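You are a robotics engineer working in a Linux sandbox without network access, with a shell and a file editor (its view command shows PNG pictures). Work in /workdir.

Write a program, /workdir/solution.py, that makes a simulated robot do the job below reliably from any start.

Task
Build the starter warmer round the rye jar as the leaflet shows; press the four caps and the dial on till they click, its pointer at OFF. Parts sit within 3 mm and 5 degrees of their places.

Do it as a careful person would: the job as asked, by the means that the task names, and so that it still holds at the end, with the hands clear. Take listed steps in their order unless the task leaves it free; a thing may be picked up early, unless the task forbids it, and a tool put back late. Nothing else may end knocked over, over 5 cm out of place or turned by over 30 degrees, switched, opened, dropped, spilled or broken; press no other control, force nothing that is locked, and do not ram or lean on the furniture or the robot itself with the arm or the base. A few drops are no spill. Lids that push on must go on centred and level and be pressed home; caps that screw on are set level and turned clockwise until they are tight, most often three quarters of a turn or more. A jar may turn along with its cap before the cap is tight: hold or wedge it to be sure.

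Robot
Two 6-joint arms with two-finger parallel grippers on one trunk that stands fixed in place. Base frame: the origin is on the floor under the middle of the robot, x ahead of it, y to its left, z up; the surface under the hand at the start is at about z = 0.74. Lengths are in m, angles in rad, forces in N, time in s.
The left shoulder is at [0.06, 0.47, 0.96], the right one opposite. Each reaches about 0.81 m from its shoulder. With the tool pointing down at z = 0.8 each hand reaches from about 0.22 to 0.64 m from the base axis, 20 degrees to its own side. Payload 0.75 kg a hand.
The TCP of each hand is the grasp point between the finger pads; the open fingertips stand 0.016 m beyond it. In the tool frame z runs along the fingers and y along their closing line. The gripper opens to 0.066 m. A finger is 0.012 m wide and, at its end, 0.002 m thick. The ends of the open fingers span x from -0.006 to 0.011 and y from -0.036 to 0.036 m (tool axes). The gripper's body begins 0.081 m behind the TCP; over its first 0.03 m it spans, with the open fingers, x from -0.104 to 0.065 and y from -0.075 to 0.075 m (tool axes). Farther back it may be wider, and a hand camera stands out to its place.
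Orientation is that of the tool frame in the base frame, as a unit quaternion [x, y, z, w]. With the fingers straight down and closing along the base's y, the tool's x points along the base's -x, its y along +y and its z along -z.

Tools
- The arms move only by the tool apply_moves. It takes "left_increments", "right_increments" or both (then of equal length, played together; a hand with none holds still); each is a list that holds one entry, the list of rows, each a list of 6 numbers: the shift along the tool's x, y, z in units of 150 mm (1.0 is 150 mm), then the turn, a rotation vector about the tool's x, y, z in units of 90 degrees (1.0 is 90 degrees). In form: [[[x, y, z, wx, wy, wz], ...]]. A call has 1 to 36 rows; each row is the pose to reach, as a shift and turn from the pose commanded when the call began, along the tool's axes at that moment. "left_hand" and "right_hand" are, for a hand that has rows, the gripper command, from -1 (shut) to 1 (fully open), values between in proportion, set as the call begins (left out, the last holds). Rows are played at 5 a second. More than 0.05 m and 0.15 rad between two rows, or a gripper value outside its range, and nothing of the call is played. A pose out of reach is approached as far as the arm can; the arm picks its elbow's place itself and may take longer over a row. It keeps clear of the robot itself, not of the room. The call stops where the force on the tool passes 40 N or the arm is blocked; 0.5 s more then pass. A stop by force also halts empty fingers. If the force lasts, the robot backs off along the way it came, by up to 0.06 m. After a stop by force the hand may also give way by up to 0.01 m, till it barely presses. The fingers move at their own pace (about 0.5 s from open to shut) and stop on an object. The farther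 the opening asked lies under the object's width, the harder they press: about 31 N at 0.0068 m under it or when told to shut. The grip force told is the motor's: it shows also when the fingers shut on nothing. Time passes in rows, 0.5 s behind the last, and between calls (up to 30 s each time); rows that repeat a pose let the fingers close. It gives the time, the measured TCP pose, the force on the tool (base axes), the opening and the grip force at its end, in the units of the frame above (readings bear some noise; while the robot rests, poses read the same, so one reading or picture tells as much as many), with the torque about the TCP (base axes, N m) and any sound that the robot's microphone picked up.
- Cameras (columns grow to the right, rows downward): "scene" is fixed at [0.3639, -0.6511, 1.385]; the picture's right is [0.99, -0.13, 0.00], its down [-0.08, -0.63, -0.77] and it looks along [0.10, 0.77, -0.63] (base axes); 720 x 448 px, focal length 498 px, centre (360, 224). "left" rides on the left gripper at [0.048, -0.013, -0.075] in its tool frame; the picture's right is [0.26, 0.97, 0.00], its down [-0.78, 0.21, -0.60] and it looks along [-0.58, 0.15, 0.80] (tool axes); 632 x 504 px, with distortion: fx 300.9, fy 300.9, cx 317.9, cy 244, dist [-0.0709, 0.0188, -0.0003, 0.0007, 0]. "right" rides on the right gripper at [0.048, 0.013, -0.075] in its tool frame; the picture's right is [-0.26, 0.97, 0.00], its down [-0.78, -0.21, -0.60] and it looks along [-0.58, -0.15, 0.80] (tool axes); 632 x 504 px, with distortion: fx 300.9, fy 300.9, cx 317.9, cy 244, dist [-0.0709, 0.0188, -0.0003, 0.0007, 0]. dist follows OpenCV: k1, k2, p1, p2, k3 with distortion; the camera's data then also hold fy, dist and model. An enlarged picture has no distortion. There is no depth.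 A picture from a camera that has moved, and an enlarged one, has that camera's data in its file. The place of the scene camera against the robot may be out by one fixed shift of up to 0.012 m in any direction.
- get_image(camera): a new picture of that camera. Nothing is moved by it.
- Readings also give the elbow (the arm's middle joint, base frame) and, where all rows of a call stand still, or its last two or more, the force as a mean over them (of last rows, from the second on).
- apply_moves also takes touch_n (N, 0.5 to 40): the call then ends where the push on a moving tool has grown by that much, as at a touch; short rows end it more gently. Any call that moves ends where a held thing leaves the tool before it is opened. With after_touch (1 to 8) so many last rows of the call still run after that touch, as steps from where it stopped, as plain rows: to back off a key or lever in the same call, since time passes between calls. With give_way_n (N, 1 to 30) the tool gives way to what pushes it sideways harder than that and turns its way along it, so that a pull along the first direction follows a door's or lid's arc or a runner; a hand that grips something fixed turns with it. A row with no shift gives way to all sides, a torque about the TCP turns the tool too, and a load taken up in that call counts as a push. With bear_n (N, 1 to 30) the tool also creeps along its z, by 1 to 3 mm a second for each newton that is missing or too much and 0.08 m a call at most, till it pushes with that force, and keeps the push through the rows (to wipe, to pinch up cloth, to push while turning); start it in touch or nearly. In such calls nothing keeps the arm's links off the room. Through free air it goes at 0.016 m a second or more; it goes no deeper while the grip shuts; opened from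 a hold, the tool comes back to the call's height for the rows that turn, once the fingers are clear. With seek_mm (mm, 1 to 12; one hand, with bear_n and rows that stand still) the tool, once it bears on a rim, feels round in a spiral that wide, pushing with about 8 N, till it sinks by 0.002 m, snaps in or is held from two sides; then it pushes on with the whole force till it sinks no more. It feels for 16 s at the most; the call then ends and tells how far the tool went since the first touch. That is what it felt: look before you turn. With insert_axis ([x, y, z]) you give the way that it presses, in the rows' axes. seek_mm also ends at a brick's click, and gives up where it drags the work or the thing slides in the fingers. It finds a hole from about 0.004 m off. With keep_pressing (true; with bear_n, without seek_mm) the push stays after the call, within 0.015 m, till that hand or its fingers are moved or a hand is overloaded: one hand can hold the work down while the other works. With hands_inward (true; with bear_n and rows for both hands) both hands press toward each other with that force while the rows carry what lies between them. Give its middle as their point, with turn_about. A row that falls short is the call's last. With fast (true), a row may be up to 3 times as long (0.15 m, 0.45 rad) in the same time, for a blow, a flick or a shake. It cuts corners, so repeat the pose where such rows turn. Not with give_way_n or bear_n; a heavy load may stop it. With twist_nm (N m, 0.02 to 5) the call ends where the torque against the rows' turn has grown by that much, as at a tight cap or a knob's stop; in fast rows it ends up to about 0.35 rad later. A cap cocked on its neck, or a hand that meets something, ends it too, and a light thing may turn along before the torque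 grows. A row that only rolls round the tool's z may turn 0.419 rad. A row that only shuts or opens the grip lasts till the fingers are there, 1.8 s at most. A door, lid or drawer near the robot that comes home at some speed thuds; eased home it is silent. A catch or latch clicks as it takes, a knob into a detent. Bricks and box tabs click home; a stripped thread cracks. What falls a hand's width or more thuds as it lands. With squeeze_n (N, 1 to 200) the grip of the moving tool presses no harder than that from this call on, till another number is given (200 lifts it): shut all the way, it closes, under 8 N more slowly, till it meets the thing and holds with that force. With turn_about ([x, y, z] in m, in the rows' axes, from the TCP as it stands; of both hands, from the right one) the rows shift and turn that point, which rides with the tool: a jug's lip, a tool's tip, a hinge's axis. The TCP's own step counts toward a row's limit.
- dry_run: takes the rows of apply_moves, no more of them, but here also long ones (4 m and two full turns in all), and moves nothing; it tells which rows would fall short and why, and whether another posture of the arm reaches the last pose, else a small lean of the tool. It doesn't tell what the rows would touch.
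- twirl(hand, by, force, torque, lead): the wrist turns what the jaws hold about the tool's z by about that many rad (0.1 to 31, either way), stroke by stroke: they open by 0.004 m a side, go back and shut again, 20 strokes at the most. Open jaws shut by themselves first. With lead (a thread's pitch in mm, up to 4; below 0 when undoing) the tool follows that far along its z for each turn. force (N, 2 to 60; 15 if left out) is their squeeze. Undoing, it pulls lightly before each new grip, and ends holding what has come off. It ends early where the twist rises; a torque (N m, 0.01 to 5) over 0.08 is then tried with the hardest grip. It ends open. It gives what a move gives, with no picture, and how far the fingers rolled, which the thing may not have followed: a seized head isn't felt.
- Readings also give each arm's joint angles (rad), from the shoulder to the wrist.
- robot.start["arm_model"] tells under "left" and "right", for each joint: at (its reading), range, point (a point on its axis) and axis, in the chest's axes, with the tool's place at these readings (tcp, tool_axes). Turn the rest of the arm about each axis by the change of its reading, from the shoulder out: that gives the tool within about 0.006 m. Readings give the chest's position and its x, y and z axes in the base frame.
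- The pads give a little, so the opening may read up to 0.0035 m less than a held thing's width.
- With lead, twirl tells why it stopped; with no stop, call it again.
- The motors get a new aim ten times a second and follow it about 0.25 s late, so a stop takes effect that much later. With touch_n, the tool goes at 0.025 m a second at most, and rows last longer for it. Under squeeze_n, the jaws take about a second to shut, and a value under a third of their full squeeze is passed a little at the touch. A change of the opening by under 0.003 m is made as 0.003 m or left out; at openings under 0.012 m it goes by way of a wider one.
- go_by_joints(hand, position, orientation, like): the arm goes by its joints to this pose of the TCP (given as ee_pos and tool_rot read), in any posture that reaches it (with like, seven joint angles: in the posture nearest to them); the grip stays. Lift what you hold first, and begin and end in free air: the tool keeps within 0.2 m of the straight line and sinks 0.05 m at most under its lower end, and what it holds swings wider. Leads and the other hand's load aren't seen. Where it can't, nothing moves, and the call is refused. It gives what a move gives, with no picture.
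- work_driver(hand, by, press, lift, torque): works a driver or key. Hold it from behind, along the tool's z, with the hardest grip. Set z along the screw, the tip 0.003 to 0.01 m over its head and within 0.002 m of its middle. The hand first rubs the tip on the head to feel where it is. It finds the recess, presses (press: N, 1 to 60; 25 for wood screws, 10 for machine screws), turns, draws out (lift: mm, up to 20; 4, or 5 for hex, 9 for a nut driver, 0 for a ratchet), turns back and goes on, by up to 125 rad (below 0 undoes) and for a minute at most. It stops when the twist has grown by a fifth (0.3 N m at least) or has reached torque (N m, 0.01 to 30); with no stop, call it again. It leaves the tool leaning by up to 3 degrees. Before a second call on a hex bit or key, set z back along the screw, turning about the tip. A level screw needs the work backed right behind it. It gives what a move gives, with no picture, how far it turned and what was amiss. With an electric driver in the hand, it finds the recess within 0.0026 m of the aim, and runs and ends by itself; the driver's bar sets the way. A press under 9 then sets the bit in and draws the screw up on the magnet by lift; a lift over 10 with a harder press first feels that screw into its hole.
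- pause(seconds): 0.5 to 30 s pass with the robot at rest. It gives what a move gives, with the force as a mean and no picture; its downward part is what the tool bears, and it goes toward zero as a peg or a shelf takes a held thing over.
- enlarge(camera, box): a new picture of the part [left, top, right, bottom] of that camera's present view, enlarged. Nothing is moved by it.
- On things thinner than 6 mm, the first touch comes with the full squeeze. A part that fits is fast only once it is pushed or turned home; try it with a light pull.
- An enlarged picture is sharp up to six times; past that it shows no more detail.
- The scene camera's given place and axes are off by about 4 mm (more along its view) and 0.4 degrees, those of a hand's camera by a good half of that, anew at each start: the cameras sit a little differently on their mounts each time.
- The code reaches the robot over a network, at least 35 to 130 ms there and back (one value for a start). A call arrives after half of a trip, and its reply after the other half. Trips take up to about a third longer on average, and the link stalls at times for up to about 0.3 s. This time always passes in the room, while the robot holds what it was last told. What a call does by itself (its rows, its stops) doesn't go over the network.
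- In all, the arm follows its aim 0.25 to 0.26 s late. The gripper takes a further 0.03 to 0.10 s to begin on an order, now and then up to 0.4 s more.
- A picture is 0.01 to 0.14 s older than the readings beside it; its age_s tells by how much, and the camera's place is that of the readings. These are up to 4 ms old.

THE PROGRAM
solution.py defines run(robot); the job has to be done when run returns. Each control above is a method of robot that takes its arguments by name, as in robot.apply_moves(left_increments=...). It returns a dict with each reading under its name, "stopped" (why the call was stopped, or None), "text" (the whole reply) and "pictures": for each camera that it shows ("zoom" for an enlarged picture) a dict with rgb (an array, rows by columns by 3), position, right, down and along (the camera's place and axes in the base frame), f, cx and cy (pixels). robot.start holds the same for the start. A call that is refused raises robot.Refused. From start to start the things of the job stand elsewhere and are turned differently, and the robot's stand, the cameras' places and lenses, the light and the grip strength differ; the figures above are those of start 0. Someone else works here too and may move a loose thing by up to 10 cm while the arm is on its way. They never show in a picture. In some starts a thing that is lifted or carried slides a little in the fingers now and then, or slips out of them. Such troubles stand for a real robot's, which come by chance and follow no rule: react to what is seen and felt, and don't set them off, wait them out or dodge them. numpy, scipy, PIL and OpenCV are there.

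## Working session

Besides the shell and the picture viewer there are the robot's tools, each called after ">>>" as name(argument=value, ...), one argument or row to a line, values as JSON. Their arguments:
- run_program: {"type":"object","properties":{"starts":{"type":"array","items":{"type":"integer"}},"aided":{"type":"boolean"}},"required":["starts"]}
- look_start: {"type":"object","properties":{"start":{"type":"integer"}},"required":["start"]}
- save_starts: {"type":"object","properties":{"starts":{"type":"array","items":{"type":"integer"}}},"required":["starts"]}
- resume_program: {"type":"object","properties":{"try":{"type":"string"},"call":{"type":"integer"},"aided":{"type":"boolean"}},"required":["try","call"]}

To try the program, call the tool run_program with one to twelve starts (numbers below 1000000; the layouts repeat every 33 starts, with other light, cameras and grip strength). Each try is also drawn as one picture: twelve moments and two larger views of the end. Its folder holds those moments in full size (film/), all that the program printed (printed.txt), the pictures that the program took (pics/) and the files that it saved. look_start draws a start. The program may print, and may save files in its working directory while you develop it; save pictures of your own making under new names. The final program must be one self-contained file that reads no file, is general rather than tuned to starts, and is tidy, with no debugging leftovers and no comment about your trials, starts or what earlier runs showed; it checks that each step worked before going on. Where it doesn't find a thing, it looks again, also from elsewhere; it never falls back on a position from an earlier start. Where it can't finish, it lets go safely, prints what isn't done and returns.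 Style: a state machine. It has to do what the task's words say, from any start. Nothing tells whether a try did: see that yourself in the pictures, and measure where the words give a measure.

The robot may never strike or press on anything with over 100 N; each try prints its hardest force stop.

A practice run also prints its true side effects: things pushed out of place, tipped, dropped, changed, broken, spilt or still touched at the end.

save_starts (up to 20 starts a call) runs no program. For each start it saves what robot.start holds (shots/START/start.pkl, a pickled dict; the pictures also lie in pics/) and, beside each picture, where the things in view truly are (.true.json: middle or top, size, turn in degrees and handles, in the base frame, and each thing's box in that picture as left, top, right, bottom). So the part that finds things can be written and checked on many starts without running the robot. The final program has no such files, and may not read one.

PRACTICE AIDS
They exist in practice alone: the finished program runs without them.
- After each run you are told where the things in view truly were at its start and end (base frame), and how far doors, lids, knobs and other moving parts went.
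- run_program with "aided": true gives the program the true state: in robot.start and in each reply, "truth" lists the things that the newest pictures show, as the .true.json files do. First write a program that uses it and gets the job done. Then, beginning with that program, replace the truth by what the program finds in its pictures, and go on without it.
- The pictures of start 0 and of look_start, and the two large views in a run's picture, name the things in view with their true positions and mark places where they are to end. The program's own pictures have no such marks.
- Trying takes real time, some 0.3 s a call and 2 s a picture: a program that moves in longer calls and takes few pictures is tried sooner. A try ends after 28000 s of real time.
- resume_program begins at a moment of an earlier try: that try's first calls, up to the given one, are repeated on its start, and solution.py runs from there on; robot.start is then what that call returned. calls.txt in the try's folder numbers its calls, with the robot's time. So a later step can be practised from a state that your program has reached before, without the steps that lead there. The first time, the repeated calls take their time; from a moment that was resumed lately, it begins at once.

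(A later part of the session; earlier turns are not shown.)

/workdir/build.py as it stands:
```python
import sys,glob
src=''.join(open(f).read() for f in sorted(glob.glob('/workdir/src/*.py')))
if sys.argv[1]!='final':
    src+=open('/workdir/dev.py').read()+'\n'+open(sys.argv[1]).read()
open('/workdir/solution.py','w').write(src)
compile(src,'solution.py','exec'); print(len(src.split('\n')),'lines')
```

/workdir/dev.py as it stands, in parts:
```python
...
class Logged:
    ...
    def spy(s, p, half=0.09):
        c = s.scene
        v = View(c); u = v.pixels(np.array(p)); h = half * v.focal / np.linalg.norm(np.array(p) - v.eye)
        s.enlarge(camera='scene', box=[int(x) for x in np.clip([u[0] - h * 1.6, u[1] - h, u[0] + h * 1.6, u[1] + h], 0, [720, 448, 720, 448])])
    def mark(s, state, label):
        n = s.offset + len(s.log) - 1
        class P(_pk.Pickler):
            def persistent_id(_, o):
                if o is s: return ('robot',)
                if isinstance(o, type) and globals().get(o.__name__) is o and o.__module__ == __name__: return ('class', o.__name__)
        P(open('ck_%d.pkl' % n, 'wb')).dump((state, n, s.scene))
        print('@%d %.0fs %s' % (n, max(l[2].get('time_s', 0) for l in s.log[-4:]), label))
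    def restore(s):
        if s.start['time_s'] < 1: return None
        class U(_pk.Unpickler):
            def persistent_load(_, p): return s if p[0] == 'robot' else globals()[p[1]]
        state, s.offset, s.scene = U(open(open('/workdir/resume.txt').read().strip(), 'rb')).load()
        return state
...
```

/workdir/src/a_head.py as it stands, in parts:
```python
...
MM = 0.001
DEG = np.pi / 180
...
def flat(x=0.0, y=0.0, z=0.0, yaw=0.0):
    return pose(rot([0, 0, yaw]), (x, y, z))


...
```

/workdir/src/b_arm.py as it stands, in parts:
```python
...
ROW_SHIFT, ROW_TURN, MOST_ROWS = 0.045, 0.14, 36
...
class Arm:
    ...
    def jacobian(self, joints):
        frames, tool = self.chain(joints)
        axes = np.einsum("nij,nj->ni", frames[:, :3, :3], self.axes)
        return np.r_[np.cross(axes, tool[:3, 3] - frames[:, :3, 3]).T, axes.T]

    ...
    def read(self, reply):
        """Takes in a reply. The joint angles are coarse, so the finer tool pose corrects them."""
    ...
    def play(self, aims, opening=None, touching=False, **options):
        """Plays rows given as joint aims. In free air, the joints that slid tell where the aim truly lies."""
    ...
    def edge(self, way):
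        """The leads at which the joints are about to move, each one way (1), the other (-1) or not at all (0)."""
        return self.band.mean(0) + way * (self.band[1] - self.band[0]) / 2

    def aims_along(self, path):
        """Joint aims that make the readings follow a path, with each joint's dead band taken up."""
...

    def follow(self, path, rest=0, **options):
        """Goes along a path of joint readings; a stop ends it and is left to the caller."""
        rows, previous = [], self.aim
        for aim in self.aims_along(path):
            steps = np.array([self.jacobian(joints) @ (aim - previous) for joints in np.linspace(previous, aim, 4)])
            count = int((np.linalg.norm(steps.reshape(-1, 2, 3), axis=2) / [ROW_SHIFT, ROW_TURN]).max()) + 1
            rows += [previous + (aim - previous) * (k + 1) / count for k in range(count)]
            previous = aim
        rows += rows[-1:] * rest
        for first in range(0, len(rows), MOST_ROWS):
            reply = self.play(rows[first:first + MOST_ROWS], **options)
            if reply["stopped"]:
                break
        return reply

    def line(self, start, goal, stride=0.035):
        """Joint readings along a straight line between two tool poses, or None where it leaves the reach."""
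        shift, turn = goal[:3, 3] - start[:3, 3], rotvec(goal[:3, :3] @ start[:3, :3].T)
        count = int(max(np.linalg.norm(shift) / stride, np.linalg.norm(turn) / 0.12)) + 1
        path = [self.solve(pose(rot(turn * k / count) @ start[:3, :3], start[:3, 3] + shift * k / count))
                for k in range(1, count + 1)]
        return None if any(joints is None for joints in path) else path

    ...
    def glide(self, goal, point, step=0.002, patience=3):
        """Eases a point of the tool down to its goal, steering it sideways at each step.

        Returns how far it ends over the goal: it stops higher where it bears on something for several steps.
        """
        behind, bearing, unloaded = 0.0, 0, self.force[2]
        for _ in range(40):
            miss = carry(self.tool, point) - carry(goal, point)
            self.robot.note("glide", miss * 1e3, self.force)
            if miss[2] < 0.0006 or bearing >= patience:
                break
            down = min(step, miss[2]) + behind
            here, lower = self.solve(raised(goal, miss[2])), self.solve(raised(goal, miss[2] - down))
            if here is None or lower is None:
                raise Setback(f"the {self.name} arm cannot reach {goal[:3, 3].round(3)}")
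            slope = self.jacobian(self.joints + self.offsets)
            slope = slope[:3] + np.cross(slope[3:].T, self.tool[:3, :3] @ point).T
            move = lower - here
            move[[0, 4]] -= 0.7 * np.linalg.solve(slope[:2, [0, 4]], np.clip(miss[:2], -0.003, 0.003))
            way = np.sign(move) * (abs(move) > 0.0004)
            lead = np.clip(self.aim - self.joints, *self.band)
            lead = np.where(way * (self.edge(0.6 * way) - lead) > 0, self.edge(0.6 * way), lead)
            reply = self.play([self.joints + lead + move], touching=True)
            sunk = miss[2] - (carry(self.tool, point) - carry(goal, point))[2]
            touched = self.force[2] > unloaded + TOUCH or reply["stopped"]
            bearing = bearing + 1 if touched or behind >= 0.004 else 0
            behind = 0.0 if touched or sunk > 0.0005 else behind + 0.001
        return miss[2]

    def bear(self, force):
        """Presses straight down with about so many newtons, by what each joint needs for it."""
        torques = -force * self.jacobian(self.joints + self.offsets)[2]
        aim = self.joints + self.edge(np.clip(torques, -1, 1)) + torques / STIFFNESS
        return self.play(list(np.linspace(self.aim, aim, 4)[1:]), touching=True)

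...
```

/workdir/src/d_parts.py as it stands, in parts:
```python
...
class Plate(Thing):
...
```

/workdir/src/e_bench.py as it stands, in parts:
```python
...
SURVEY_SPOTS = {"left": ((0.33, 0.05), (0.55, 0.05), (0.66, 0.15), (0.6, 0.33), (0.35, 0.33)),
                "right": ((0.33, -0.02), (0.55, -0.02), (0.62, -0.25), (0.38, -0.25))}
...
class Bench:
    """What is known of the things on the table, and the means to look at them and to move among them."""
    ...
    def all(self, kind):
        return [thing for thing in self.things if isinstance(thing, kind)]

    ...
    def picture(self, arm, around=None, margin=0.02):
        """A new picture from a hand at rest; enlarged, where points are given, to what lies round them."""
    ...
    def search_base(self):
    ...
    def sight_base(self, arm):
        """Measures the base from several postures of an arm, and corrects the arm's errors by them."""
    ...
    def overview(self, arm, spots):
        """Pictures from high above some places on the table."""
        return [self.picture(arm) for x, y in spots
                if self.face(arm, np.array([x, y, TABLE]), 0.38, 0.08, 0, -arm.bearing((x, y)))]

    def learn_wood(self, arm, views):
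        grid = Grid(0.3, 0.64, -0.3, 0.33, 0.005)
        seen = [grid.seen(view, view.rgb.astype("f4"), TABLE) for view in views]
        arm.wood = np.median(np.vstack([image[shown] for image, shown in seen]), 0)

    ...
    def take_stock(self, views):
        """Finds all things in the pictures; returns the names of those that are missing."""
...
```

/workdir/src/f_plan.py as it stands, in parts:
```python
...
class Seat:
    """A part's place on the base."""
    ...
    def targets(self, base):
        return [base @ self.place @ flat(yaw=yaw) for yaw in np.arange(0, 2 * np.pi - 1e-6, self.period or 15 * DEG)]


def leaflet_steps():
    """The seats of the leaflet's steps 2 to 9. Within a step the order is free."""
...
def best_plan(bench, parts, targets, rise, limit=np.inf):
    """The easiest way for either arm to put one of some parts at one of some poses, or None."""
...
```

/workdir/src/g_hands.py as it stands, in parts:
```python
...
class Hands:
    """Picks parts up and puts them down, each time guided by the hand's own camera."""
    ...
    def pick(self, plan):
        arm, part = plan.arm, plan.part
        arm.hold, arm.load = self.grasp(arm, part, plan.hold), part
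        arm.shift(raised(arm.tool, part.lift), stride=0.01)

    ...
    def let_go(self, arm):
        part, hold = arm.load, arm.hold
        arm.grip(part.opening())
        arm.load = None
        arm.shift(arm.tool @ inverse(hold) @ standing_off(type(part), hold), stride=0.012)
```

```bash
cd /workdir; cat src/f_plan.py src/g_hands.py dev.py exp/r_a.py; cat lab.py
```

```text
# ---------------------------------------------------------------- planning

SOCKET_DEPTH = 0.015
SHOULDERS = Post.shoulder - SOCKET_DEPTH  # how high the frame lies over the base
HOVER = 0.022  # how high over its way in a part is first held
LEAST_BEND = 0.56  # the elbow's reading at the longest reach that leaves room to correct


@dataclass(eq=False)
class Seat:
    """A part's place on the base."""
    kind: type
    place: np.ndarray
    rise: float  # how far the part goes in
    period: float  # the turn after which the part fits again; 0 if it fits at any turn
    part: Thing = None

    def targets(self, base):
        return [base @ self.place @ flat(yaw=yaw) for yaw in np.arange(0, 2 * np.pi - 1e-6, self.period or 15 * DEG)]


def leaflet_steps():
    """The seats of the leaflet's steps 2 to 9. Within a step the order is free."""
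    return [[Seat(Dial, flat(0.035, -0.093, 0.001, QUARTER), 0.011, 2 * np.pi)],
            [Seat(Plate, flat(), 0.003, 0)],
            [Seat(Jar, flat(z=Plate.height), 0.0, 0)],
            [Seat(Post, flat(x, y, -SOCKET_DEPTH), SOCKET_DEPTH, QUARTER) for x, y in CORNERS],
            [Seat(Pane, flat(yaw=k * QUARTER) @ flat(y=0.05), SHOULDERS, np.pi) for k in range(4)],
            [Seat(Frame, flat(z=SHOULDERS), Post.height - Post.shoulder, QUARTER)],
            [Seat(Cap, flat(x, y, SHOULDERS + Frame.height), 0.008, 0) for x, y in CORNERS],
            [Seat(Lid, flat(z=SHOULDERS + Frame.height - 0.008), 0.008, QUARTER)]]


@dataclass
class Plan:
    """One arm's way to take a part and put it somewhere."""
    cost: float
    arm: Arm
    part: Thing
    hold: np.ndarray  # the tool's pose in the part's frame
    target: np.ndarray  # the part's pose at the end


def standing_off(kind, hold):
    """The hold drawn back along the fingers till their tips are well over the part."""
    return hold @ flat(z=(kind.height - kind.lowest + 0.016) / hold[2, 2])


def strain(arm, tools, opening, solids):
    """How awkward some tool poses are for an arm; endless where it cannot take them or would touch something."""
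    postures = []
    for tool in tools:
        postures.append(arm.solve(tool))
        if postures[-1] is None or postures[-1][2] < LEAST_BEND:
            return np.inf
    postures = np.array(postures)
    bulk = np.vstack([arm.bulk(joints, hand_balls(opening)) for joints in postures])
    if clearance(bulk, solids) < 0.0005:
        return np.inf
    tight = max(0.0, 1 - clearance(bulk + [0, 0, 0.007, 0], solids) / 0.008)
    stretched, straight = max(0.0, 1.0 - postures[:, 2].min()), max(0.0, 0.7 - postures[:, 4].min())
    near_end = max(0.0, abs(postures[:, 5]).max() - 2.6)
    return 4 * tight + 12 * stretched ** 2 + 20 * (straight ** 2 + near_end) + 0.05 * (postures[0, [3, 5]] ** 2).sum()


def best_plan(bench, parts, targets, rise, limit=np.inf):
    """The easiest way for either arm to put one of some parts at one of some poses, or None."""
    kind, best, known = type(parts[0]), None, {}
    for degrees in sorted(range(kind.tilts[0], kind.tilts[1] + 1, 5), key=abs):
        tilting = (degrees / 15) ** 2
        holds = [hold for hold in kind.holds(degrees * DEG) if kind.fits_hand(hold)]
        for part in parts:
            solids = bench.obstacles(part)
            for arm, hold in itertools.product(bench.arms, holds):
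                if tilting >= (best.cost if best else limit):
                    return best
                tool = part.frame @ hold
                cost = tilting + strain(arm, (tool, raised(tool, part.lift), part.frame @ standing_off(kind, hold)),
                                        kind.opening(), solids)
                for target in targets:
                    if cost >= (best.cost if best else limit):
                        break
                    tool = target @ hold
                    key = arm.name, (tool.round(4) + 0.0).tobytes()
                    if key not in known:
                        known[key] = strain(arm, [raised(tool, up) for up in (0, rise / 2, rise + HOVER)], kind.opening(), solids)
                    if cost + known[key] < (best.cost if best else limit):
                        best = Plan(cost + known[key], arm, part, hold, target)
    return best


# ---------------------------------------------------------------- handling

class Moved(Setback):
    """A thing is not where it was last seen."""


class Slipped(Setback):
    """A part has left the fingers."""


def level(frame, z):
    return flat(*frame[:2, 3], z, yaw_of(frame))


class Hands:
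    """Picks parts up and puts them down, each time guided by the hand's own camera."""

    def __init__(self, bench):
        self.bench, self.robot = bench, bench.robot
        self.seats = []  # the seats that are filled

    def sight(self, arm, thing, reaches=COARSE):
        """Measures a waiting thing from close by; returns its pose as this posture of the arm shows it."""
        bench = self.bench
        view = bench.picture(arm, np.vstack([solid.corners for solid in thing.bodies()]), 0.015)
        found = fit([view], thing.outline, thing.frame, [0.005, 0.005, 0.003, 0.004, 0.004, 0.05], reaches, bench.screens(thing))
        self.robot.note("sight", thing.name, untwist(inverse(thing.frame) @ found.frame) * 1e3, round(found.support, 2), found.count)
        if found.support < 0.5 or found.count < 15:
            raise Moved(f"the {thing.name} is not where it was")
        thing.frame = level(found.frame, thing.frame[2, 3])
        return level(found.frame, found.frame[2, 3])

    def grasp(self, arm, part, hold):
        """Shuts the fingers on a part, looking at it on the way down and once more before they close."""
        self.bench.travel(arm, arm.solve(part.frame @ standing_off(type(part), hold)), part.opening())
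        seen = self.sight(arm, part)
        arm.shift(seen @ standing_off(type(part), hold) @ flat(z=0.006))
        arm.shift(raised(seen @ hold, 0.005), stride=0.01)
        arm.glide(seen @ hold, np.zeros(3), patience=1)
        seen = self.sight(arm, part, FINE)
        astray = untwist(inverse(seen @ hold) @ arm.tool)
        arm.grip(0)
        self.robot.note("grip", astray * 1e3, arm.opening * 1e3)
        if abs(arm.opening - part.width + 0.001) > 0.004:
            raise Moved(f"the fingers did not close on the {part.name}")
        return hold @ twist(astray * [1, 0, 1, 0, 1, 0])

    def pick(self, plan):
        arm, part = plan.arm, plan.part
        arm.hold, arm.load = self.grasp(arm, part, plan.hold), part
        arm.shift(raised(arm.tool, part.lift), stride=0.01)

    def check_hold(self, arm, view):
        """Measures how the part lies in the fingers."""
        part = arm.load
        if arm.opening < part.width - 0.005 or arm.opening < 0.0005:
            raise Slipped(f"the {part.name} slipped out of the fingers")
        found = fit([view], joined((part.outline, inverse(arm.hold))), view.tool,
                    [0.002, 0.0007, 0.0015, 0.004, 0.015, 0.02], FINE)
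        self.robot.note("hold", untwist(inverse(view.tool) @ found.frame) * 1e3, round(found.support, 2), found.count)
        arm.hold = arm.hold @ inverse(found.frame) @ view.tool
        part.frame = view.tool @ inverse(arm.hold)

    def sight_assembly(self, arm, view):
        """Measures the base with what stands on it; returns its pose as this posture of the arm shows it."""
        bench, base = self.bench, self.bench.base
        pieces = [(Base.outline, np.eye(4))]
        found = fit([view], joined(*pieces), base.frame, [0.003, 0.003, 0.003, 0.004, 0.004, 0.02], COARSE[1:], bench.screens(base))
        self.robot.note("base", untwist(inverse(base.frame) @ found.frame) * 1e3, round(found.support, 2), found.count)
        self.move_base(found.frame)
        return found.frame

    def move_base(self, frame):
        before, self.bench.base.frame = self.bench.base.frame, level(frame, BASE_TOP)
        for seat in self.seats:
            seat.part.frame = self.bench.base.frame @ inverse(before) @ seat.part.frame

    def seat(self, plan, seat):
        """Carries the held part over its seat and lowers it in."""
        arm, part, bench = plan.arm, plan.part, self.bench
        place = inverse(bench.base.frame) @ plan.target
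        bench.travel(arm, arm.solve(raised(plan.target, seat.rise + HOVER) @ arm.hold))
        for again in (False, True):
            view = bench.picture(arm)
            self.check_hold(arm, view)
            target = self.sight_assembly(arm, view) @ place
            if not again:
                arm.shift(raised(target, seat.rise + 0.007) @ arm.hold, stride=0.005)
        short = arm.glide(raised(target, -0.002) @ arm.hold, inverse(arm.hold)[:3, 3]) - 0.002
        self.robot.note("down", short * 1e3, arm.force)
        part.frame = bench.base.frame @ place
        return target

    def let_go(self, arm):
        part, hold = arm.load, arm.hold
        arm.grip(part.opening())
        arm.load = None
        arm.shift(arm.tool @ inverse(hold) @ standing_off(type(part), hold), stride=0.012)


# ================================================================ development harness
import pickle as _pk, time as _tm, os as _os, traceback as _tb
class Logged:
    def __init__(s, robot):
        s._r = robot; s.start = robot.start; s.Refused = robot.Refused; s.log = []; s.truth = robot.start.get('truth'); s.offset = 0; s.scene = robot.start.get('pictures', {}).get('scene')
        s.log.append(('start', {}, s._slim(robot.start), 0))
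    def _slim(s, r):
        d = {a: b for a, b in r.items() if a != 'pictures'}
        d['pictures'] = {c: {a: b for a, b in p.items() if a != 'rgb'} for c, p in r.get('pictures', {}).items()}
        return d
    def __getattr__(s, name):
        if name.startswith('_'): raise AttributeError(name)
        def call(**k):
            t = _tm.time()
            try: r = getattr(s._r, name)(**k)
            except s.Refused as e:
                s.log.append((name, k, {'refused': str(e)}, 0)); print('REFUSED', e); raise
            s.log.append((name, k, s._slim(r), _tm.time() - t))
            if r.get('truth'): s.truth = r['truth']
            extra = [l for l in r['text'].split('\n') if not l.startswith(('time_s', 'left_', 'right_', 'chest', 'left joints', 'right joints', 'taken')) and 'of its own' not in l]
            if extra: print('   [%d %.1fs]' % (s.offset + len(s.log) - 1, r.get('time_s', 0)), ' | '.join(extra)[:400])
            return r
        return call
    def note(s, *a):
        print('  ', *[np.round(x, 1) if isinstance(x, (np.ndarray, np.floating)) else x for x in a])
    def spy(s, p, half=0.09):
        c = s.scene
        v = View(c); u = v.pixels(np.array(p)); h = half * v.focal / np.linalg.norm(np.array(p) - v.eye)
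        s.enlarge(camera='scene', box=[int(x) for x in np.clip([u[0] - h * 1.6, u[1] - h, u[0] + h * 1.6, u[1] + h], 0, [720, 448, 720, 448])])
    def mark(s, state, label):
        n = s.offset + len(s.log) - 1
        class P(_pk.Pickler):
            def persistent_id(_, o):
                if o is s: return ('robot',)
                if isinstance(o, type) and globals().get(o.__name__) is o and o.__module__ == __name__: return ('class', o.__name__)
        P(open('ck_%d.pkl' % n, 'wb')).dump((state, n, s.scene))
        print('@%d %.0fs %s' % (n, max(l[2].get('time_s', 0) for l in s.log[-4:]), label))
    def restore(s):
        if s.start['time_s'] < 1: return None
        class U(_pk.Unpickler):
            def persistent_load(_, p): return s if p[0] == 'robot' else globals()[p[1]]
        state, s.offset, s.scene = U(open(open('/workdir/resume.txt').read().strip(), 'rb')).load()
        return state
    def save(s):
        _pk.dump(s.log, open('log.pkl', 'wb'))
def run(robot):
    robot = Logged(robot)
    np.set_printoptions(precision=4, suppress=True, linewidth=200)
    try: dev_run(robot)
    except Exception: print('\n'.join(l for l in _tb.format_exc().split('\n') if '~~' not in l and '^^' not in l)[-900:])
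    finally: robot.save()
def setup(robot):
    b=Bench(robot);b.search_base();V=[]
    for arm in b.arms:
        m=b.sight_base(arm);v=b.overview(arm,SURVEY_SPOTS[arm.name]);b.learn_wood(arm,v);V+=v
    print('missing',b.take_stock(V))
    h=Hands(b);h.steps=leaflet_steps();robot.mark(h,'surveyed');return h
def dev_run(robot):
    h=robot.restore() or setup(robot);b=h.bench
    for step in h.steps[:3]:
        for seat in sorted(step,key=lambda s:-np.linalg.norm((b.base.frame@s.place)[:2,3]-b.left.shoulder[:2])):
            if seat.part: continue
            parts=[p for p in b.all(seat.kind) if p not in [s.part for s in h.seats]]
            p=best_plan(b,parts,seat.targets(b.base.frame),seat.rise);arm=p.arm
            print(p.part.name,arm.name,'tilt %.0f cost %.1f'%(np.arcsin(-p.hold[2,0])/DEG,p.cost))
            h.pick(p);t=h.seat(p,seat)
            if seat.kind is Dial:
                robot.mark(h,'dial on')
                for k in range(8):
                    aim=arm.joints+arm.lead if k==0 else aim
                    start=aim;arm.lead=start-arm.joints
                    aim=aim+np.linalg.solve(arm.jacobian(arm.joints),[0,0,-.004,0,0,0])
                    r=arm.play([aim]*3)
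                    robot.note('press',(inverse(t)@arm.tool@inverse(arm.hold))[:3,3]*1e3,arm.force,(aim-arm.joints)*1e3)
                    if 'click' in r['text'] or arm.force[2]>30:break
                arm.lead=aim-arm.joints;arm.play([arm.joints+arm.band.mean(0)]*2)
            h.let_go(arm);seat.part=p.part;h.seats.append(seat)
            b.picture(arm);robot.spy(t[:3,3]);robot.mark(h,'done')
"""offline helpers: exec(open('/workdir/lab.py').read())"""
import glob as _g, pickle, sys, json, time
for _f in sorted(_g.glob('/workdir/src/*.py')): exec(compile(open(_f).read(),_f,'exec'))
from PIL import Image, ImageDraw
np.set_printoptions(precision=3,suppress=True,linewidth=200)
def overlay(view,items,k=1,im=None):
    im=cv2.resize(view.rgb,None,fx=k,fy=k,interpolation=cv2.INTER_CUBIC) if im is None else im
    for pts,col in items:
        for u in view.pixels(np.asarray(pts).reshape(-1,3)):
            if np.all(abs(u)<5e3): cv2.circle(im,tuple(int(a) for a in np.round(((u+.5)*k-.5)*16)),16,col,-1,cv2.LINE_AA,4)
    return im
def wire(solid,n=12):
    h=ConvexHull(solid.corners);P=[]
    for i,s in enumerate(h.simplices):
        for j,nb in enumerate(h.neighbors[i]):
            if nb>i and abs(h.equations[i,:3]@h.equations[nb,:3])<.9999:
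                a,b=solid.corners[np.delete(s,j)];P.append(a+np.linspace(0,1,n)[:,None]*(b-a))
    return np.vstack(P)
def tile(ims,out='/workdir/tmp/a.png',cols=3,labels=None):
    h=max(i.shape[0] for i in ims);w=max(i.shape[1] for i in ims);M=np.zeros((h*((len(ims)+cols-1)//cols),w*cols,3),'u1')
    for k,i in enumerate(ims):
        i=np.ascontiguousarray(i if i.ndim==3 else np.dstack([i]*3)).clip(0,255).astype('u1')
        if labels: cv2.putText(i,str(labels[k]),(3,14),0,.45,(255,255,0),1,cv2.LINE_AA)
        M[k//cols*h:k//cols*h+i.shape[0],k%cols*w:k%cols*w+i.shape[1]]=i
    Image.fromarray(M).save(out)
class Replay:
    """plays back a logged run"""
    class Refused(Exception): pass
    def __init__(s,run):
        s.dir=f'/workdir/runs/{run}';s.log=pickle.load(open(s.dir+'/log.pkl','rb'));s.i=0
        files=sorted((f for f in _g.glob(s.dir+'/pics/*.png') if '/000_' not in f),key=lambda f:int(f.split('/')[-1].split('_')[0]))
        s.files={}
        idx=[i for i,l in enumerate(s.log) if i and l[2].get('pictures')]
        for i,f in zip(idx[::-1],files[::-1]): s.files[i]=f
        s.start=s.reply(0);s.truth=s.start.get('truth')
    def reply(s,i):
        r=dict(s.log[i][2])
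        if 'refused' in r: raise s.Refused(r['refused'])
        r['pictures']={c:dict(p,rgb=np.array(Image.open(s.files[i] if i else f'{s.dir}/pics/000_{c}.png').convert('RGB'))) for c,p in r['pictures'].items() if i or _g.glob(f'{s.dir}/pics/000_{c}.png')}
        return r
    def __getattr__(s,name):
        if name.startswith('_'): raise AttributeError(name)
        def call(**k):
            s.i+=1
            if s.i>=len(s.log) or s.log[s.i][0]!=name: raise EOFError(f'replay ends at {s.i}: {name}')
            return s.reply(s.i)
        return call
def truth(start):
    seen={}
    for c in('scene','left','right'):
        for t in json.load(open(f'/workdir/shots/{start}/pics/000_{c}.true.json'))['things']: seen[(t['name'],tuple(t['centre']))]=t
    return list(seen.values())
class Shot:
    def __init__(s,n): s.start=pickle.load(open(f'/workdir/shots/{n}/start.pkl','rb'))
def load_cal(run):
    r=Replay(run);c=pickle.load(open(r.dir+'/cal.pkl','rb'));b=Bench(r);b.base=Base(c['base'])
    if 'errors' not in c:
        b.sightings=[(b.left if s[0]=='left' else b.right,)+s[1:] for s in c['sight']];b.base[2,3]=BASE_TOP
        for a in b.arms:a.correct(np.r_[c['cal'][a.name][0],np.zeros(11)])
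        b.calibrate();m=b.calibrate();print(run,np.sqrt((m**2).mean(1)).round(1),carry(b.base,[0,-.0285,0])-[t for t in c['truth'] if t['name']=='warmer base'][0]['centre'])
        c['errors']=[a.errors for a in b.arms];c['base']=b.base;pickle.dump(c,open(r.dir+'/cal.pkl','wb'))
    for a,e in zip(b.arms,c['errors']):a.correct(e)
    return r,b,c
def views_of(r,b):
    """all hand views of a replay with their log index"""
    out=[]
    for i,l in enumerate(r.log):
        if 'left_ee_pos' in l[2]:
            for a in b.arms:a.read(l[2])
        elif l[0] in('get_image','enlarge') and l[1]['camera']!='scene':
            a=b.left if l[1]['camera']=='left' else b.right
            v=View(list(r.reply(i)['pictures'].values())[0],a);v.index=i;v.zoom=l[0]=='enlarge';out.append(v)
    return out
STARTS=(0,1,2,4,5,7,9,13,15,16,18,19)
def rectify(v,F,half,size=440,step=5,gamma=1,label=''):
    res=2*half/size;s=(np.arange(size)-size/2+.5)*res;X,Y=np.meshgrid(s,-s)
    im=sample(v.rgb,v.pixels(carry(F,np.stack([X,Y,0*X],-1))));im=(255*(im/255)**gamma).astype('u1');o=im.copy()
    for m in range(-int(half*1e3/step)*step,int(half*1e3)+1,step):
        u=int(round(size/2+m*1e-3/res-.5));cv2.line(o,(u,0),(u,size),(255,0,0));cv2.line(o,(0,size-1-u),(size,size-1-u),(255,0,0))
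        cv2.putText(im,str(m),(u-6,size-3),0,.35,(0,0,255));cv2.putText(im,str(m),(0,size-u+3),0,.35,(0,0,255))
    im=cv2.addWeighted(im,.7,o,.3,0);cv2.putText(im,label,(30,14),0,.45,(255,255,0),1,cv2.LINE_AA);return im
def upright(v,c):
    d=unit((np.array(c)-v.eye)*[1,1,0]);return pose(np.stack([np.cross(d,UP),UP,-d],1),c)

class Quiet:
    def note(s,*a): print('  ',*[np.round(x,1) if isinstance(x,(np.ndarray,np.floating)) else x for x in a])
def load_ck(path,robot=None):
    class U(pickle.Unpickler):
        def persistent_load(_,p): return (robot or Quiet()) if p[0]=='robot' else globals()[p[1]]
    return U(open('/workdir/runs/'+path+'.pkl','rb')).load()[0]
```

View /workdir/start0/pics/000_scene.png

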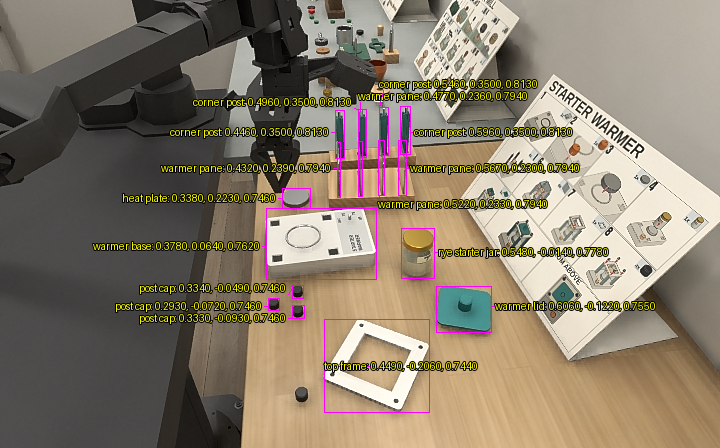

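```bash
cd /workdir; ls -t tmp | head -40; ls runs; cat resume.txt
```

```text
a.png
benches.pkl
b.png
cal3.pkl
cal1.pkl
002_start0
003_start0
004_start0
004_start7
005_start0
005_start13
005_start5
005_start9
006_start0
007_start0
007_start13
008_start13
009_start0
009_start1
009_start13
009_start15
009_start16
009_start18
009_start19
009_start2
009_start4
009_start5
009_start7
009_start9
010_start9
011_start0
011_start5
012_start0
013_start0
014_start0
015_start0
016_start0
/workdir/runs/013_start0/ck_125.pkl
```

```bash
cd /workdir; ls runs/002_start0 runs/002_start0/pics runs/003_start0/pics | head -80; cat runs/016_start0/printed.txt | tail -30; cat exp/r_b.py
```

```text
runs/002_start0:
calls.txt
film
film.png
pics
printed.txt
solution.py

runs/002_start0/pics:
000_left.json
000_left.png
000_right.json
000_right.png
000_scene.json
000_scene.png
001_zoom.json
001_zoom.png
002_zoom.json
002_zoom.png
003_zoom.json
003_zoom.png
004_zoom.json
004_zoom.png
005_zoom.json
005_zoom.png
006_zoom.json
006_zoom.png
007_zoom.json
007_zoom.png
008_zoom.json
008_zoom.png
009_zoom.json
009_zoom.png
010_zoom.json
010_zoom.png

runs/003_start0/pics:
000_left.json
000_left.png
000_right.json
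000_right.png
000_scene.json
000_scene.png
003_left.json
003_left.png
004_zoom.json
004_zoom.png
007_left.json
007_left.png
008_zoom.json
008_zoom.png
012_left.json
012_left.png
013_zoom.json
013_zoom.png
018_left.json
018_left.png
023_right.json
023_right.png
025_right.json
025_right.png
   glide [-1.3  1.4  9.5] [-2.7  4.2  1.1]
   glide [-1.1  1.4  8.3] [-0.4  0.1  1.5]
   glide [-0.6  1.   7.3] [-0.4  0.6  1.9]
   glide [-0.2  0.7  6.8] [ 1.8 -1.5  2.8]
   glide [-0.3  0.7  6.4] [ 1.1 -2.1  5.7]
0 [ 0.7 -1.9 -0.5] read dz 0.1 true [0. 0. 0.] [ 771.  806. 1178.  -24. 1183. -736.]
5 [ 7.5 -6.3 10. ] read dz 0.1 true [ 0.   0.2 -0.1] [ 771.  801. 1187.  -23. 1174. -738.]
10 [ 4.6 -4.9 11.3] read dz 0.1 true [-0.1  0.3 -0.1] [ 770.  797. 1194.  -22. 1166. -738.]
15 [ 7.3 -6.3 17.1] read dz 0.1 true [-0.1  0.3 -0.1] [ 770.  794. 1201.  -22. 1159. -738.]
20 [ 12.  -11.3  21.9] read dz 0.1 true [-0.4  0.5 -0.1] [ 771.  785. 1218.  -24. 1140. -738.]
25 [ 14.5 -13.8  24.3] read dz 0.2 true [-0.5  0.6 -0. ] [ 771.  778. 1232.  -24. 1124. -738.]
30 [ 16.8 -15.   29. ] read dz 0.4 true [-0.7  0.8 -0. ] [ 771.  770. 1246.  -26. 1108. -738.]
REFUSED row 1 steps farther than a row can; nothing moved
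Traceback (most recent call last):
  File "solution.py", line 1485, in run
    try: dev_run(robot)
  File "solution.py", line 1510, in dev_run
    else:a.grip(None)
  File "solution.py", line 424, in grip
    return self.play([self.joints + self.edge(0)] * rows, opening, touching=True, **options)
  File "solution.py", line 333, in play
    reply = self.robot.apply_moves(**options)
  File "solution.py", line 1451, in call
    try: r = getattr(s._r, name)(**k)
Refused: row 1 steps farther than a row can; nothing moved

def dev_run(robot):
    h=robot.restore();b=h.bench
    for a in b.arms:a.aim=a.joints+a.lead
    a=b.left;d=b.all(Dial)[0]
    def yaw():
        v=b.picture(a,d.bodies()[0].corners,.01)
        f=fit([v],Dial.outline,Dial.turned(d.frame,[v]),[.003,.003,.002,.004,.004,.2],FINE)
        v=b.picture(a);B=h.sight_assembly(a,v)
        T=[(t['name'],t['size'],t['yaw'],t['centre']) for t in robot.truth if any(k in t['name'] for k in('dial','base','holder','tin','rack','box'))]
        print('dial',untwist(inverse(B@h.seats[0].place)@f.frame)*1e3,f.support,T)
        return f.frame
    hold=[x for x in Dial.holds(0)][6]
    b.travel(a,a.solve(d.frame@standing_off(Dial,hold)),Dial.opening());F=yaw();d.frame=level(F,F[2,3])
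    a.hold=h.grasp(a,d,hold);a.load=d
    r=a.shift(a.tool@inverse(a.hold)@flat(yaw=-7*DEG)@a.hold);print(r['left_ft_torque'])
    h.let_go(a);yaw()
    a.shift(raised(a.tool,-.012))
    a.grip(0);a.shift(raised(d.frame@hold,.02));a.glide(raised(d.frame@hold,.005),np.zeros(3),patience=1)
    z0=a.tool[2,3];B0=None
    for F in(0,5,10,15,20,25,30,0):
        if F:a.bear(F)
        else:a.grip(None)
        v=b.picture(a);f=fit([v],Base.outline,b.base.frame,[.01]*3+[.02]*3,COARSE,b.screens(b.base)).frame
        T=b.base.frame@inverse(f)@a.tool;B0=T if B0 is None else B0
        print(F,a.force,'read dz %.1f'%((a.tool[2,3]-z0)*1e3),'true',((T[:3,3]-B0[:3,3])*1e3).round(1),(a.joints*1e3).round())
    a.shift(raised(a.tool,.02));a.grip(.04);yaw()
```

View /workdir/runs/002_start0/pics/001_zoom.png

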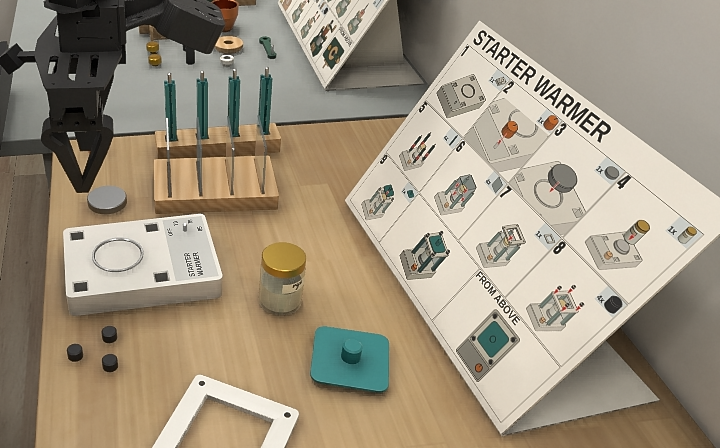

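```bash
cd /workdir; python3 - <<'E'
import re
p='src/b_arm.py';s=open(p).read()
old=s[s.index("    def follow(self"):s.index("    def line(self")]
new='''    def drive(self, aims, rest=0, **options):
        """Plays joint aims, cut into rows and calls of lawful size; a stop ends it and is left to the caller."""
        rows, previous = [], self.aim
        for aim in aims:
            steps = np.array([self.jacobian(joints) @ (aim - previous) for joints in np.linspace(previous, aim, 4)])
            count = int((np.linalg.norm(steps.reshape(-1, 2, 3), axis=2) / [ROW_SHIFT, ROW_TURN]).max()) + 1
            rows += [previous + (aim - previous) * (k + 1) / count for k in range(count)]
            previous = aim
        rows += rows[-1:] * rest
        for first in range(0, len(rows), MOST_ROWS):
            reply = self.play(rows[first:first + MOST_ROWS], **options)
            if reply["stopped"]:
                break
        return reply

    def follow(self, path, **options):
        """Goes along a path of joint readings."""
        return self.drive(self.aims_along(path), **options)

'''
s=s.replace(old,new)
s=s.replace("return self.play(list(np.linspace(self.aim, aim, 4)[1:]), touching=True)","return self.drive(np.linspace(self.aim, aim, 4)[1:], touching=True)")
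s=s.replace("return self.play([self.joints + self.edge(0)] * rows, opening, touching=True, **options)","return self.drive([self.joints + self.edge(0)], rows - 1, opening=opening, touching=True, **options)")
s=s.replace("reply = self.play([self.joints + lead + move], touching=True)","reply = self.drive([self.joints + lead + move], touching=True)")
open(p,'w').write(s)
p='src/f_plan.py';s=open(p).read()
s=s.replace("Seat(Plate, flat(), 0.003, 0)","Seat(Plate, flat(z=MM), 0.003, 0)").replace("flat(z=Plate.height)","flat(z=MM + Plate.height)")
open(p,'w').write(s)
E
cat > exp/r_a.py <<'E'
def setup(robot):
    b=Bench(robot);b.search_base();V=[]
    for arm in b.arms:
        m=b.sight_base(arm);v=b.overview(arm,SURVEY_SPOTS[arm.name]);b.learn_wood(arm,v);V+=v
    print('missing',b.take_stock(V))
    h=Hands(b);h.steps=leaflet_steps();robot.mark(h,'surveyed');return h
def dev_run(robot):
    h=robot.restore() or setup(robot);b=h.bench
    for a in b.arms:
        if not hasattr(a,'aim'):a.aim=a.joints+a.lead
    for step,new in zip(h.steps,leaflet_steps()):
        for s,n in zip(step,new): s.place,s.rise=n.place,n.rise
    for step in h.steps[:4]:
        for seat in sorted(step,key=lambda s:-np.linalg.norm((b.base.frame@s.place)[:2,3]-b.left.shoulder[:2])):
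            if seat.part: continue
            parts=[p for p in b.all(seat.kind) if p not in [s.part for s in h.seats]]
            p=best_plan(b,parts,seat.targets(b.base.frame),seat.rise);arm=p.arm
            print(p.part.name,arm.name,'tilt %.0f cost %.1f'%(np.arcsin(-p.hold[2,0])/DEG,p.cost))
            h.pick(p);t=h.seat(p,seat)
            robot.spy(t[:3,3]+[0,0,.04])
            h.let_go(arm);seat.part=p.part;h.seats.append(seat)
            b.picture(arm);robot.mark(h,'done')
E
python3 build.py exp/r_a.py
```

```text
1515 lines
```

>>> resume_program(
  try="013_start0",
  call=125,
  aided=true,
)

```text
start 0: the program ran to its end; ended at 391 s after 154 calls; force stops 0; side effects: none; picture: runs/017_start0/film.png
truly, at the start (base frame, m): warmer base middle [0.378, 0.064, 0.762], turned 93.0 degrees; heat plate middle [0.338, 0.223, 0.746], turned -98.0 degrees; rye starter jar middle [0.548, -0.014, 0.778], turned 30.0 degrees; corner post middle [0.446, 0.35, 0.813], turned -90.0 degrees; warmer pane middle [0.432, 0.239, 0.794], turned -94.0 degrees; corner post middle [0.496, 0.35, 0.813], turned -90.0 degrees; warmer pane middle [0.477, 0.236, 0.794], turned -94.0 degrees; corner post middle [0.546, 0.35, 0.813], turned -90.0 degrees; warmer pane middle [0.522, 0.233, 0.794], turned -94.0 degrees; corner post middle [0.596, 0.35, 0.813], turned -90.0 degrees; warmer pane middle [0.567, 0.23, 0.794], turned -94.0 degrees; top frame middle [0.449, -0.206, 0.744], turned 148.0 degrees; warmer lid middle [0.606, -0.122, 0.755], turned 71.0 degrees; post cap middle [0.293, -0.072, 0.746], turned -91.0 degrees; post cap middle [0.334, -0.049, 0.746], turned -169.0 degrees; post cap middle [0.333, -0.093, 0.746], turned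 -34.0 degrees
truly, at the end (base frame, m): warmer base middle [0.378, 0.064, 0.762], turned 93.0 degrees; heat plate middle [0.35, 0.063, 0.779], turned -127.0 degrees; rye starter jar middle [0.35, 0.064, 0.823], turned 48.0 degrees; corner post middle [0.301, 0.049, 0.781], turned -176.0 degrees; warmer pane middle [0.432, 0.239, 0.794], turned -94.0 degrees; corner post middle [0.397, 0.115, 0.818], turned -177.0 degrees; warmer pane middle [0.477, 0.236, 0.794], turned -94.0 degrees; corner post middle [0.32, -0.088, 0.748], turned -146.0 degrees; warmer pane middle [0.522, 0.233, 0.794], turned -94.0 degrees; corner post middle [0.406, -0.056, 0.764], turned -177.0 degrees; warmer pane middle [0.567, 0.23, 0.794], turned -94.0 degrees; top frame middle [0.449, -0.206, 0.744], turned 148.0 degrees; warmer lid middle [0.606, -0.122, 0.755], turned 71.0 degrees; post cap middle [0.287, -0.075, 0.746], turned -91.0 degrees; post cap middle [0.346, -0.04, 0.746], turned -155.0 degrees; post cap middle [0.39, -0.079, 0.746], turned -17.0 degrees
truly, parts that move: green mailer left inner wall turns from 90 (shut) to 0 (open) degrees: 0 at the start, 0 to 0 on the way, 0 at the end
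.3] [ 1.5 -0.4  1.4]
   glide [0.4 0.4 4.1] [ 1.7 -0.1  1.5]
   glide [0.5 0.5 2. ] [1.3 0.8 1.8]
   glide [ 0.6  0.5 -0.2] [1.9 0.3 2.3]
   sight post [ 1.3 -2.6 -0.3 -0.3 -1.  11.4] 0.67 46
   grip [ 2.  -0.8  6.1  5.4 -1.   0.4] 15.299999999999999
   hold [ 3.8 -0.   0.7  3.  -1.3 -0.7] 0.98 41
   base [-0.  -0.3  0.   0.1  0.   0.6] 0.91 86
   hold [ 0.5 -0.   0.6  1.9 -6.2 -5.4] 0.98 41
   base [-0.2 -0.5  0.4 -0.3 -0.1 -0.4] 0.91 86
   glide [ 0.8  2.6 23. ] [0.8 0.1 0.8]
   glide [-0.1  1.1 21.4] [ 0.7 -0.5  1.5]
   glide [-0.2  1.7 20.2] [ 1.7 -1.3  2.4]
   glide [-0.4  1.7 19.3] [ 0.5 -0.5  1.7]
   glide [-0.3  1.6 18.9] [ 0.4 -1.5  1.4]
   glide [-0.7  1.7 16.6] [ 1.7 -2.   2.6]
   glide [-0.5  1.4 16.3] [ 0.2 -0.6  2.2]
   glide [-0.6  1.  14.6] [ 1.4 -2.2  2.1]
   glide [-0.6 -0.1 13.6] [ 2.5 -4.   4.5]
   glide [-0.8 -0.1 13.5] [ 1.3 -2.5  3.5]
   glide [-0.3 -1.  12.9] [ 0.8 -1.8  3.2]
   glide [-0.  -1.3 12.5] [ 1.9 -3.9  2.8]
   glide [-0.2 -0.9 10.9] [ 1.1 -3.5  2. ]
   glide [-0.2 -0.8  9.9] [ 0.5 -1.6  2.5]
   glide [-0.1 -0.6  9.1] [ 1.6 -2.8  1.6]
   glide [-0.1 -0.6  8.8] [ 0.1 -1.4  2.6]
   glide [-0.3 -0.7  6.8] [ 1.1 -2.9  2.1]
   glide [-0.3 -0.6  5.8] [ 2.  -3.4  2.4]
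   glide [-0.2 -0.7  5.1] [ 2.8 -2.2  2.3]
   glide [-0.3 -0.6  3.9] [ 2.8 -4.2  2.6]
   glide [-0.3 -0.5  3.7] [ 1.7 -1.5  3.6]
   glide [-0.5 -0.8  1. ] [ 1.8 -3.6  3. ]
   glide [-0.4 -0.8  0.4] [ 2.2 -3.6  2.6]
   down -1.6 [ 2.2 -3.6  2.6]
@252 360s done
post left tilt -0 cost 0.0
   sight post [-0.2  0.6 -3.3  1.4 -0.3 46.6] 0.64 42
   glide [ 0.8 -0.9  7.4] [ 1.8 -0.3  2.3]
   glide [ 0.2 -0.3  5.5] [ 1.5 -1.   2.5]
   glide [-0.1 -0.1  3.1] [ 1.1 -0.8  1.5]
   glide [-0.2 -0.2  1.9] [ 2.1 -0.5  1.4]
   glide [-0.8  0.2 -0.5] [-1.7 -0.3  0.9]
   sight post [ 1.3 -3.  -3.5 -0.8 -0.7 46.8] 0.76 51
   grip [ 3.9 -0.9  0.3 -3.3  7.3 45.2] 15.299999999999999
   hold [ 2.5  0.1 -0.1  2.2 -8.9  5.1] 0.66 25
   base [ 0.3  0.2  0.6  0.2 -0.3  0.8] 0.95 74
   hold [ 1.6 -0.4  0.6  3.4 -2.8 -3.3] 0.98 41
   base [ 0.1  0.2  0.3  0.4 -0.2 -0.4] 1.0 70
   glide [ 0.3  3.8 21.8] [ 0.9 -1.4  1.7]
   glide [-0.   3.7 19.4] [ 0.2 -0.2  1.5]
   glide [ 0.   3.4 16.6] [0.1 0.9 0.8]
   glide [-0.1  3.5 15.2] [-0.7  1.   1.1]
   glide [-0.1  3.  13.4] [-0.6  1.2  1.8]
   glide [ 0.4  2.1 13.2] [0.1 1.  5.7]
   glide [ 0.5  0.9 13. ] [ 1.4 -0.8 10. ]
   glide [ 0.4  0.3 13. ] [ 0.9 -3.  12.2]
   glide [ 0.8  0.2 12.9] [ 1.5 -1.6 12.9]
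   down 10.9 [ 1.5 -1.6 12.9]
@279 391s done
```

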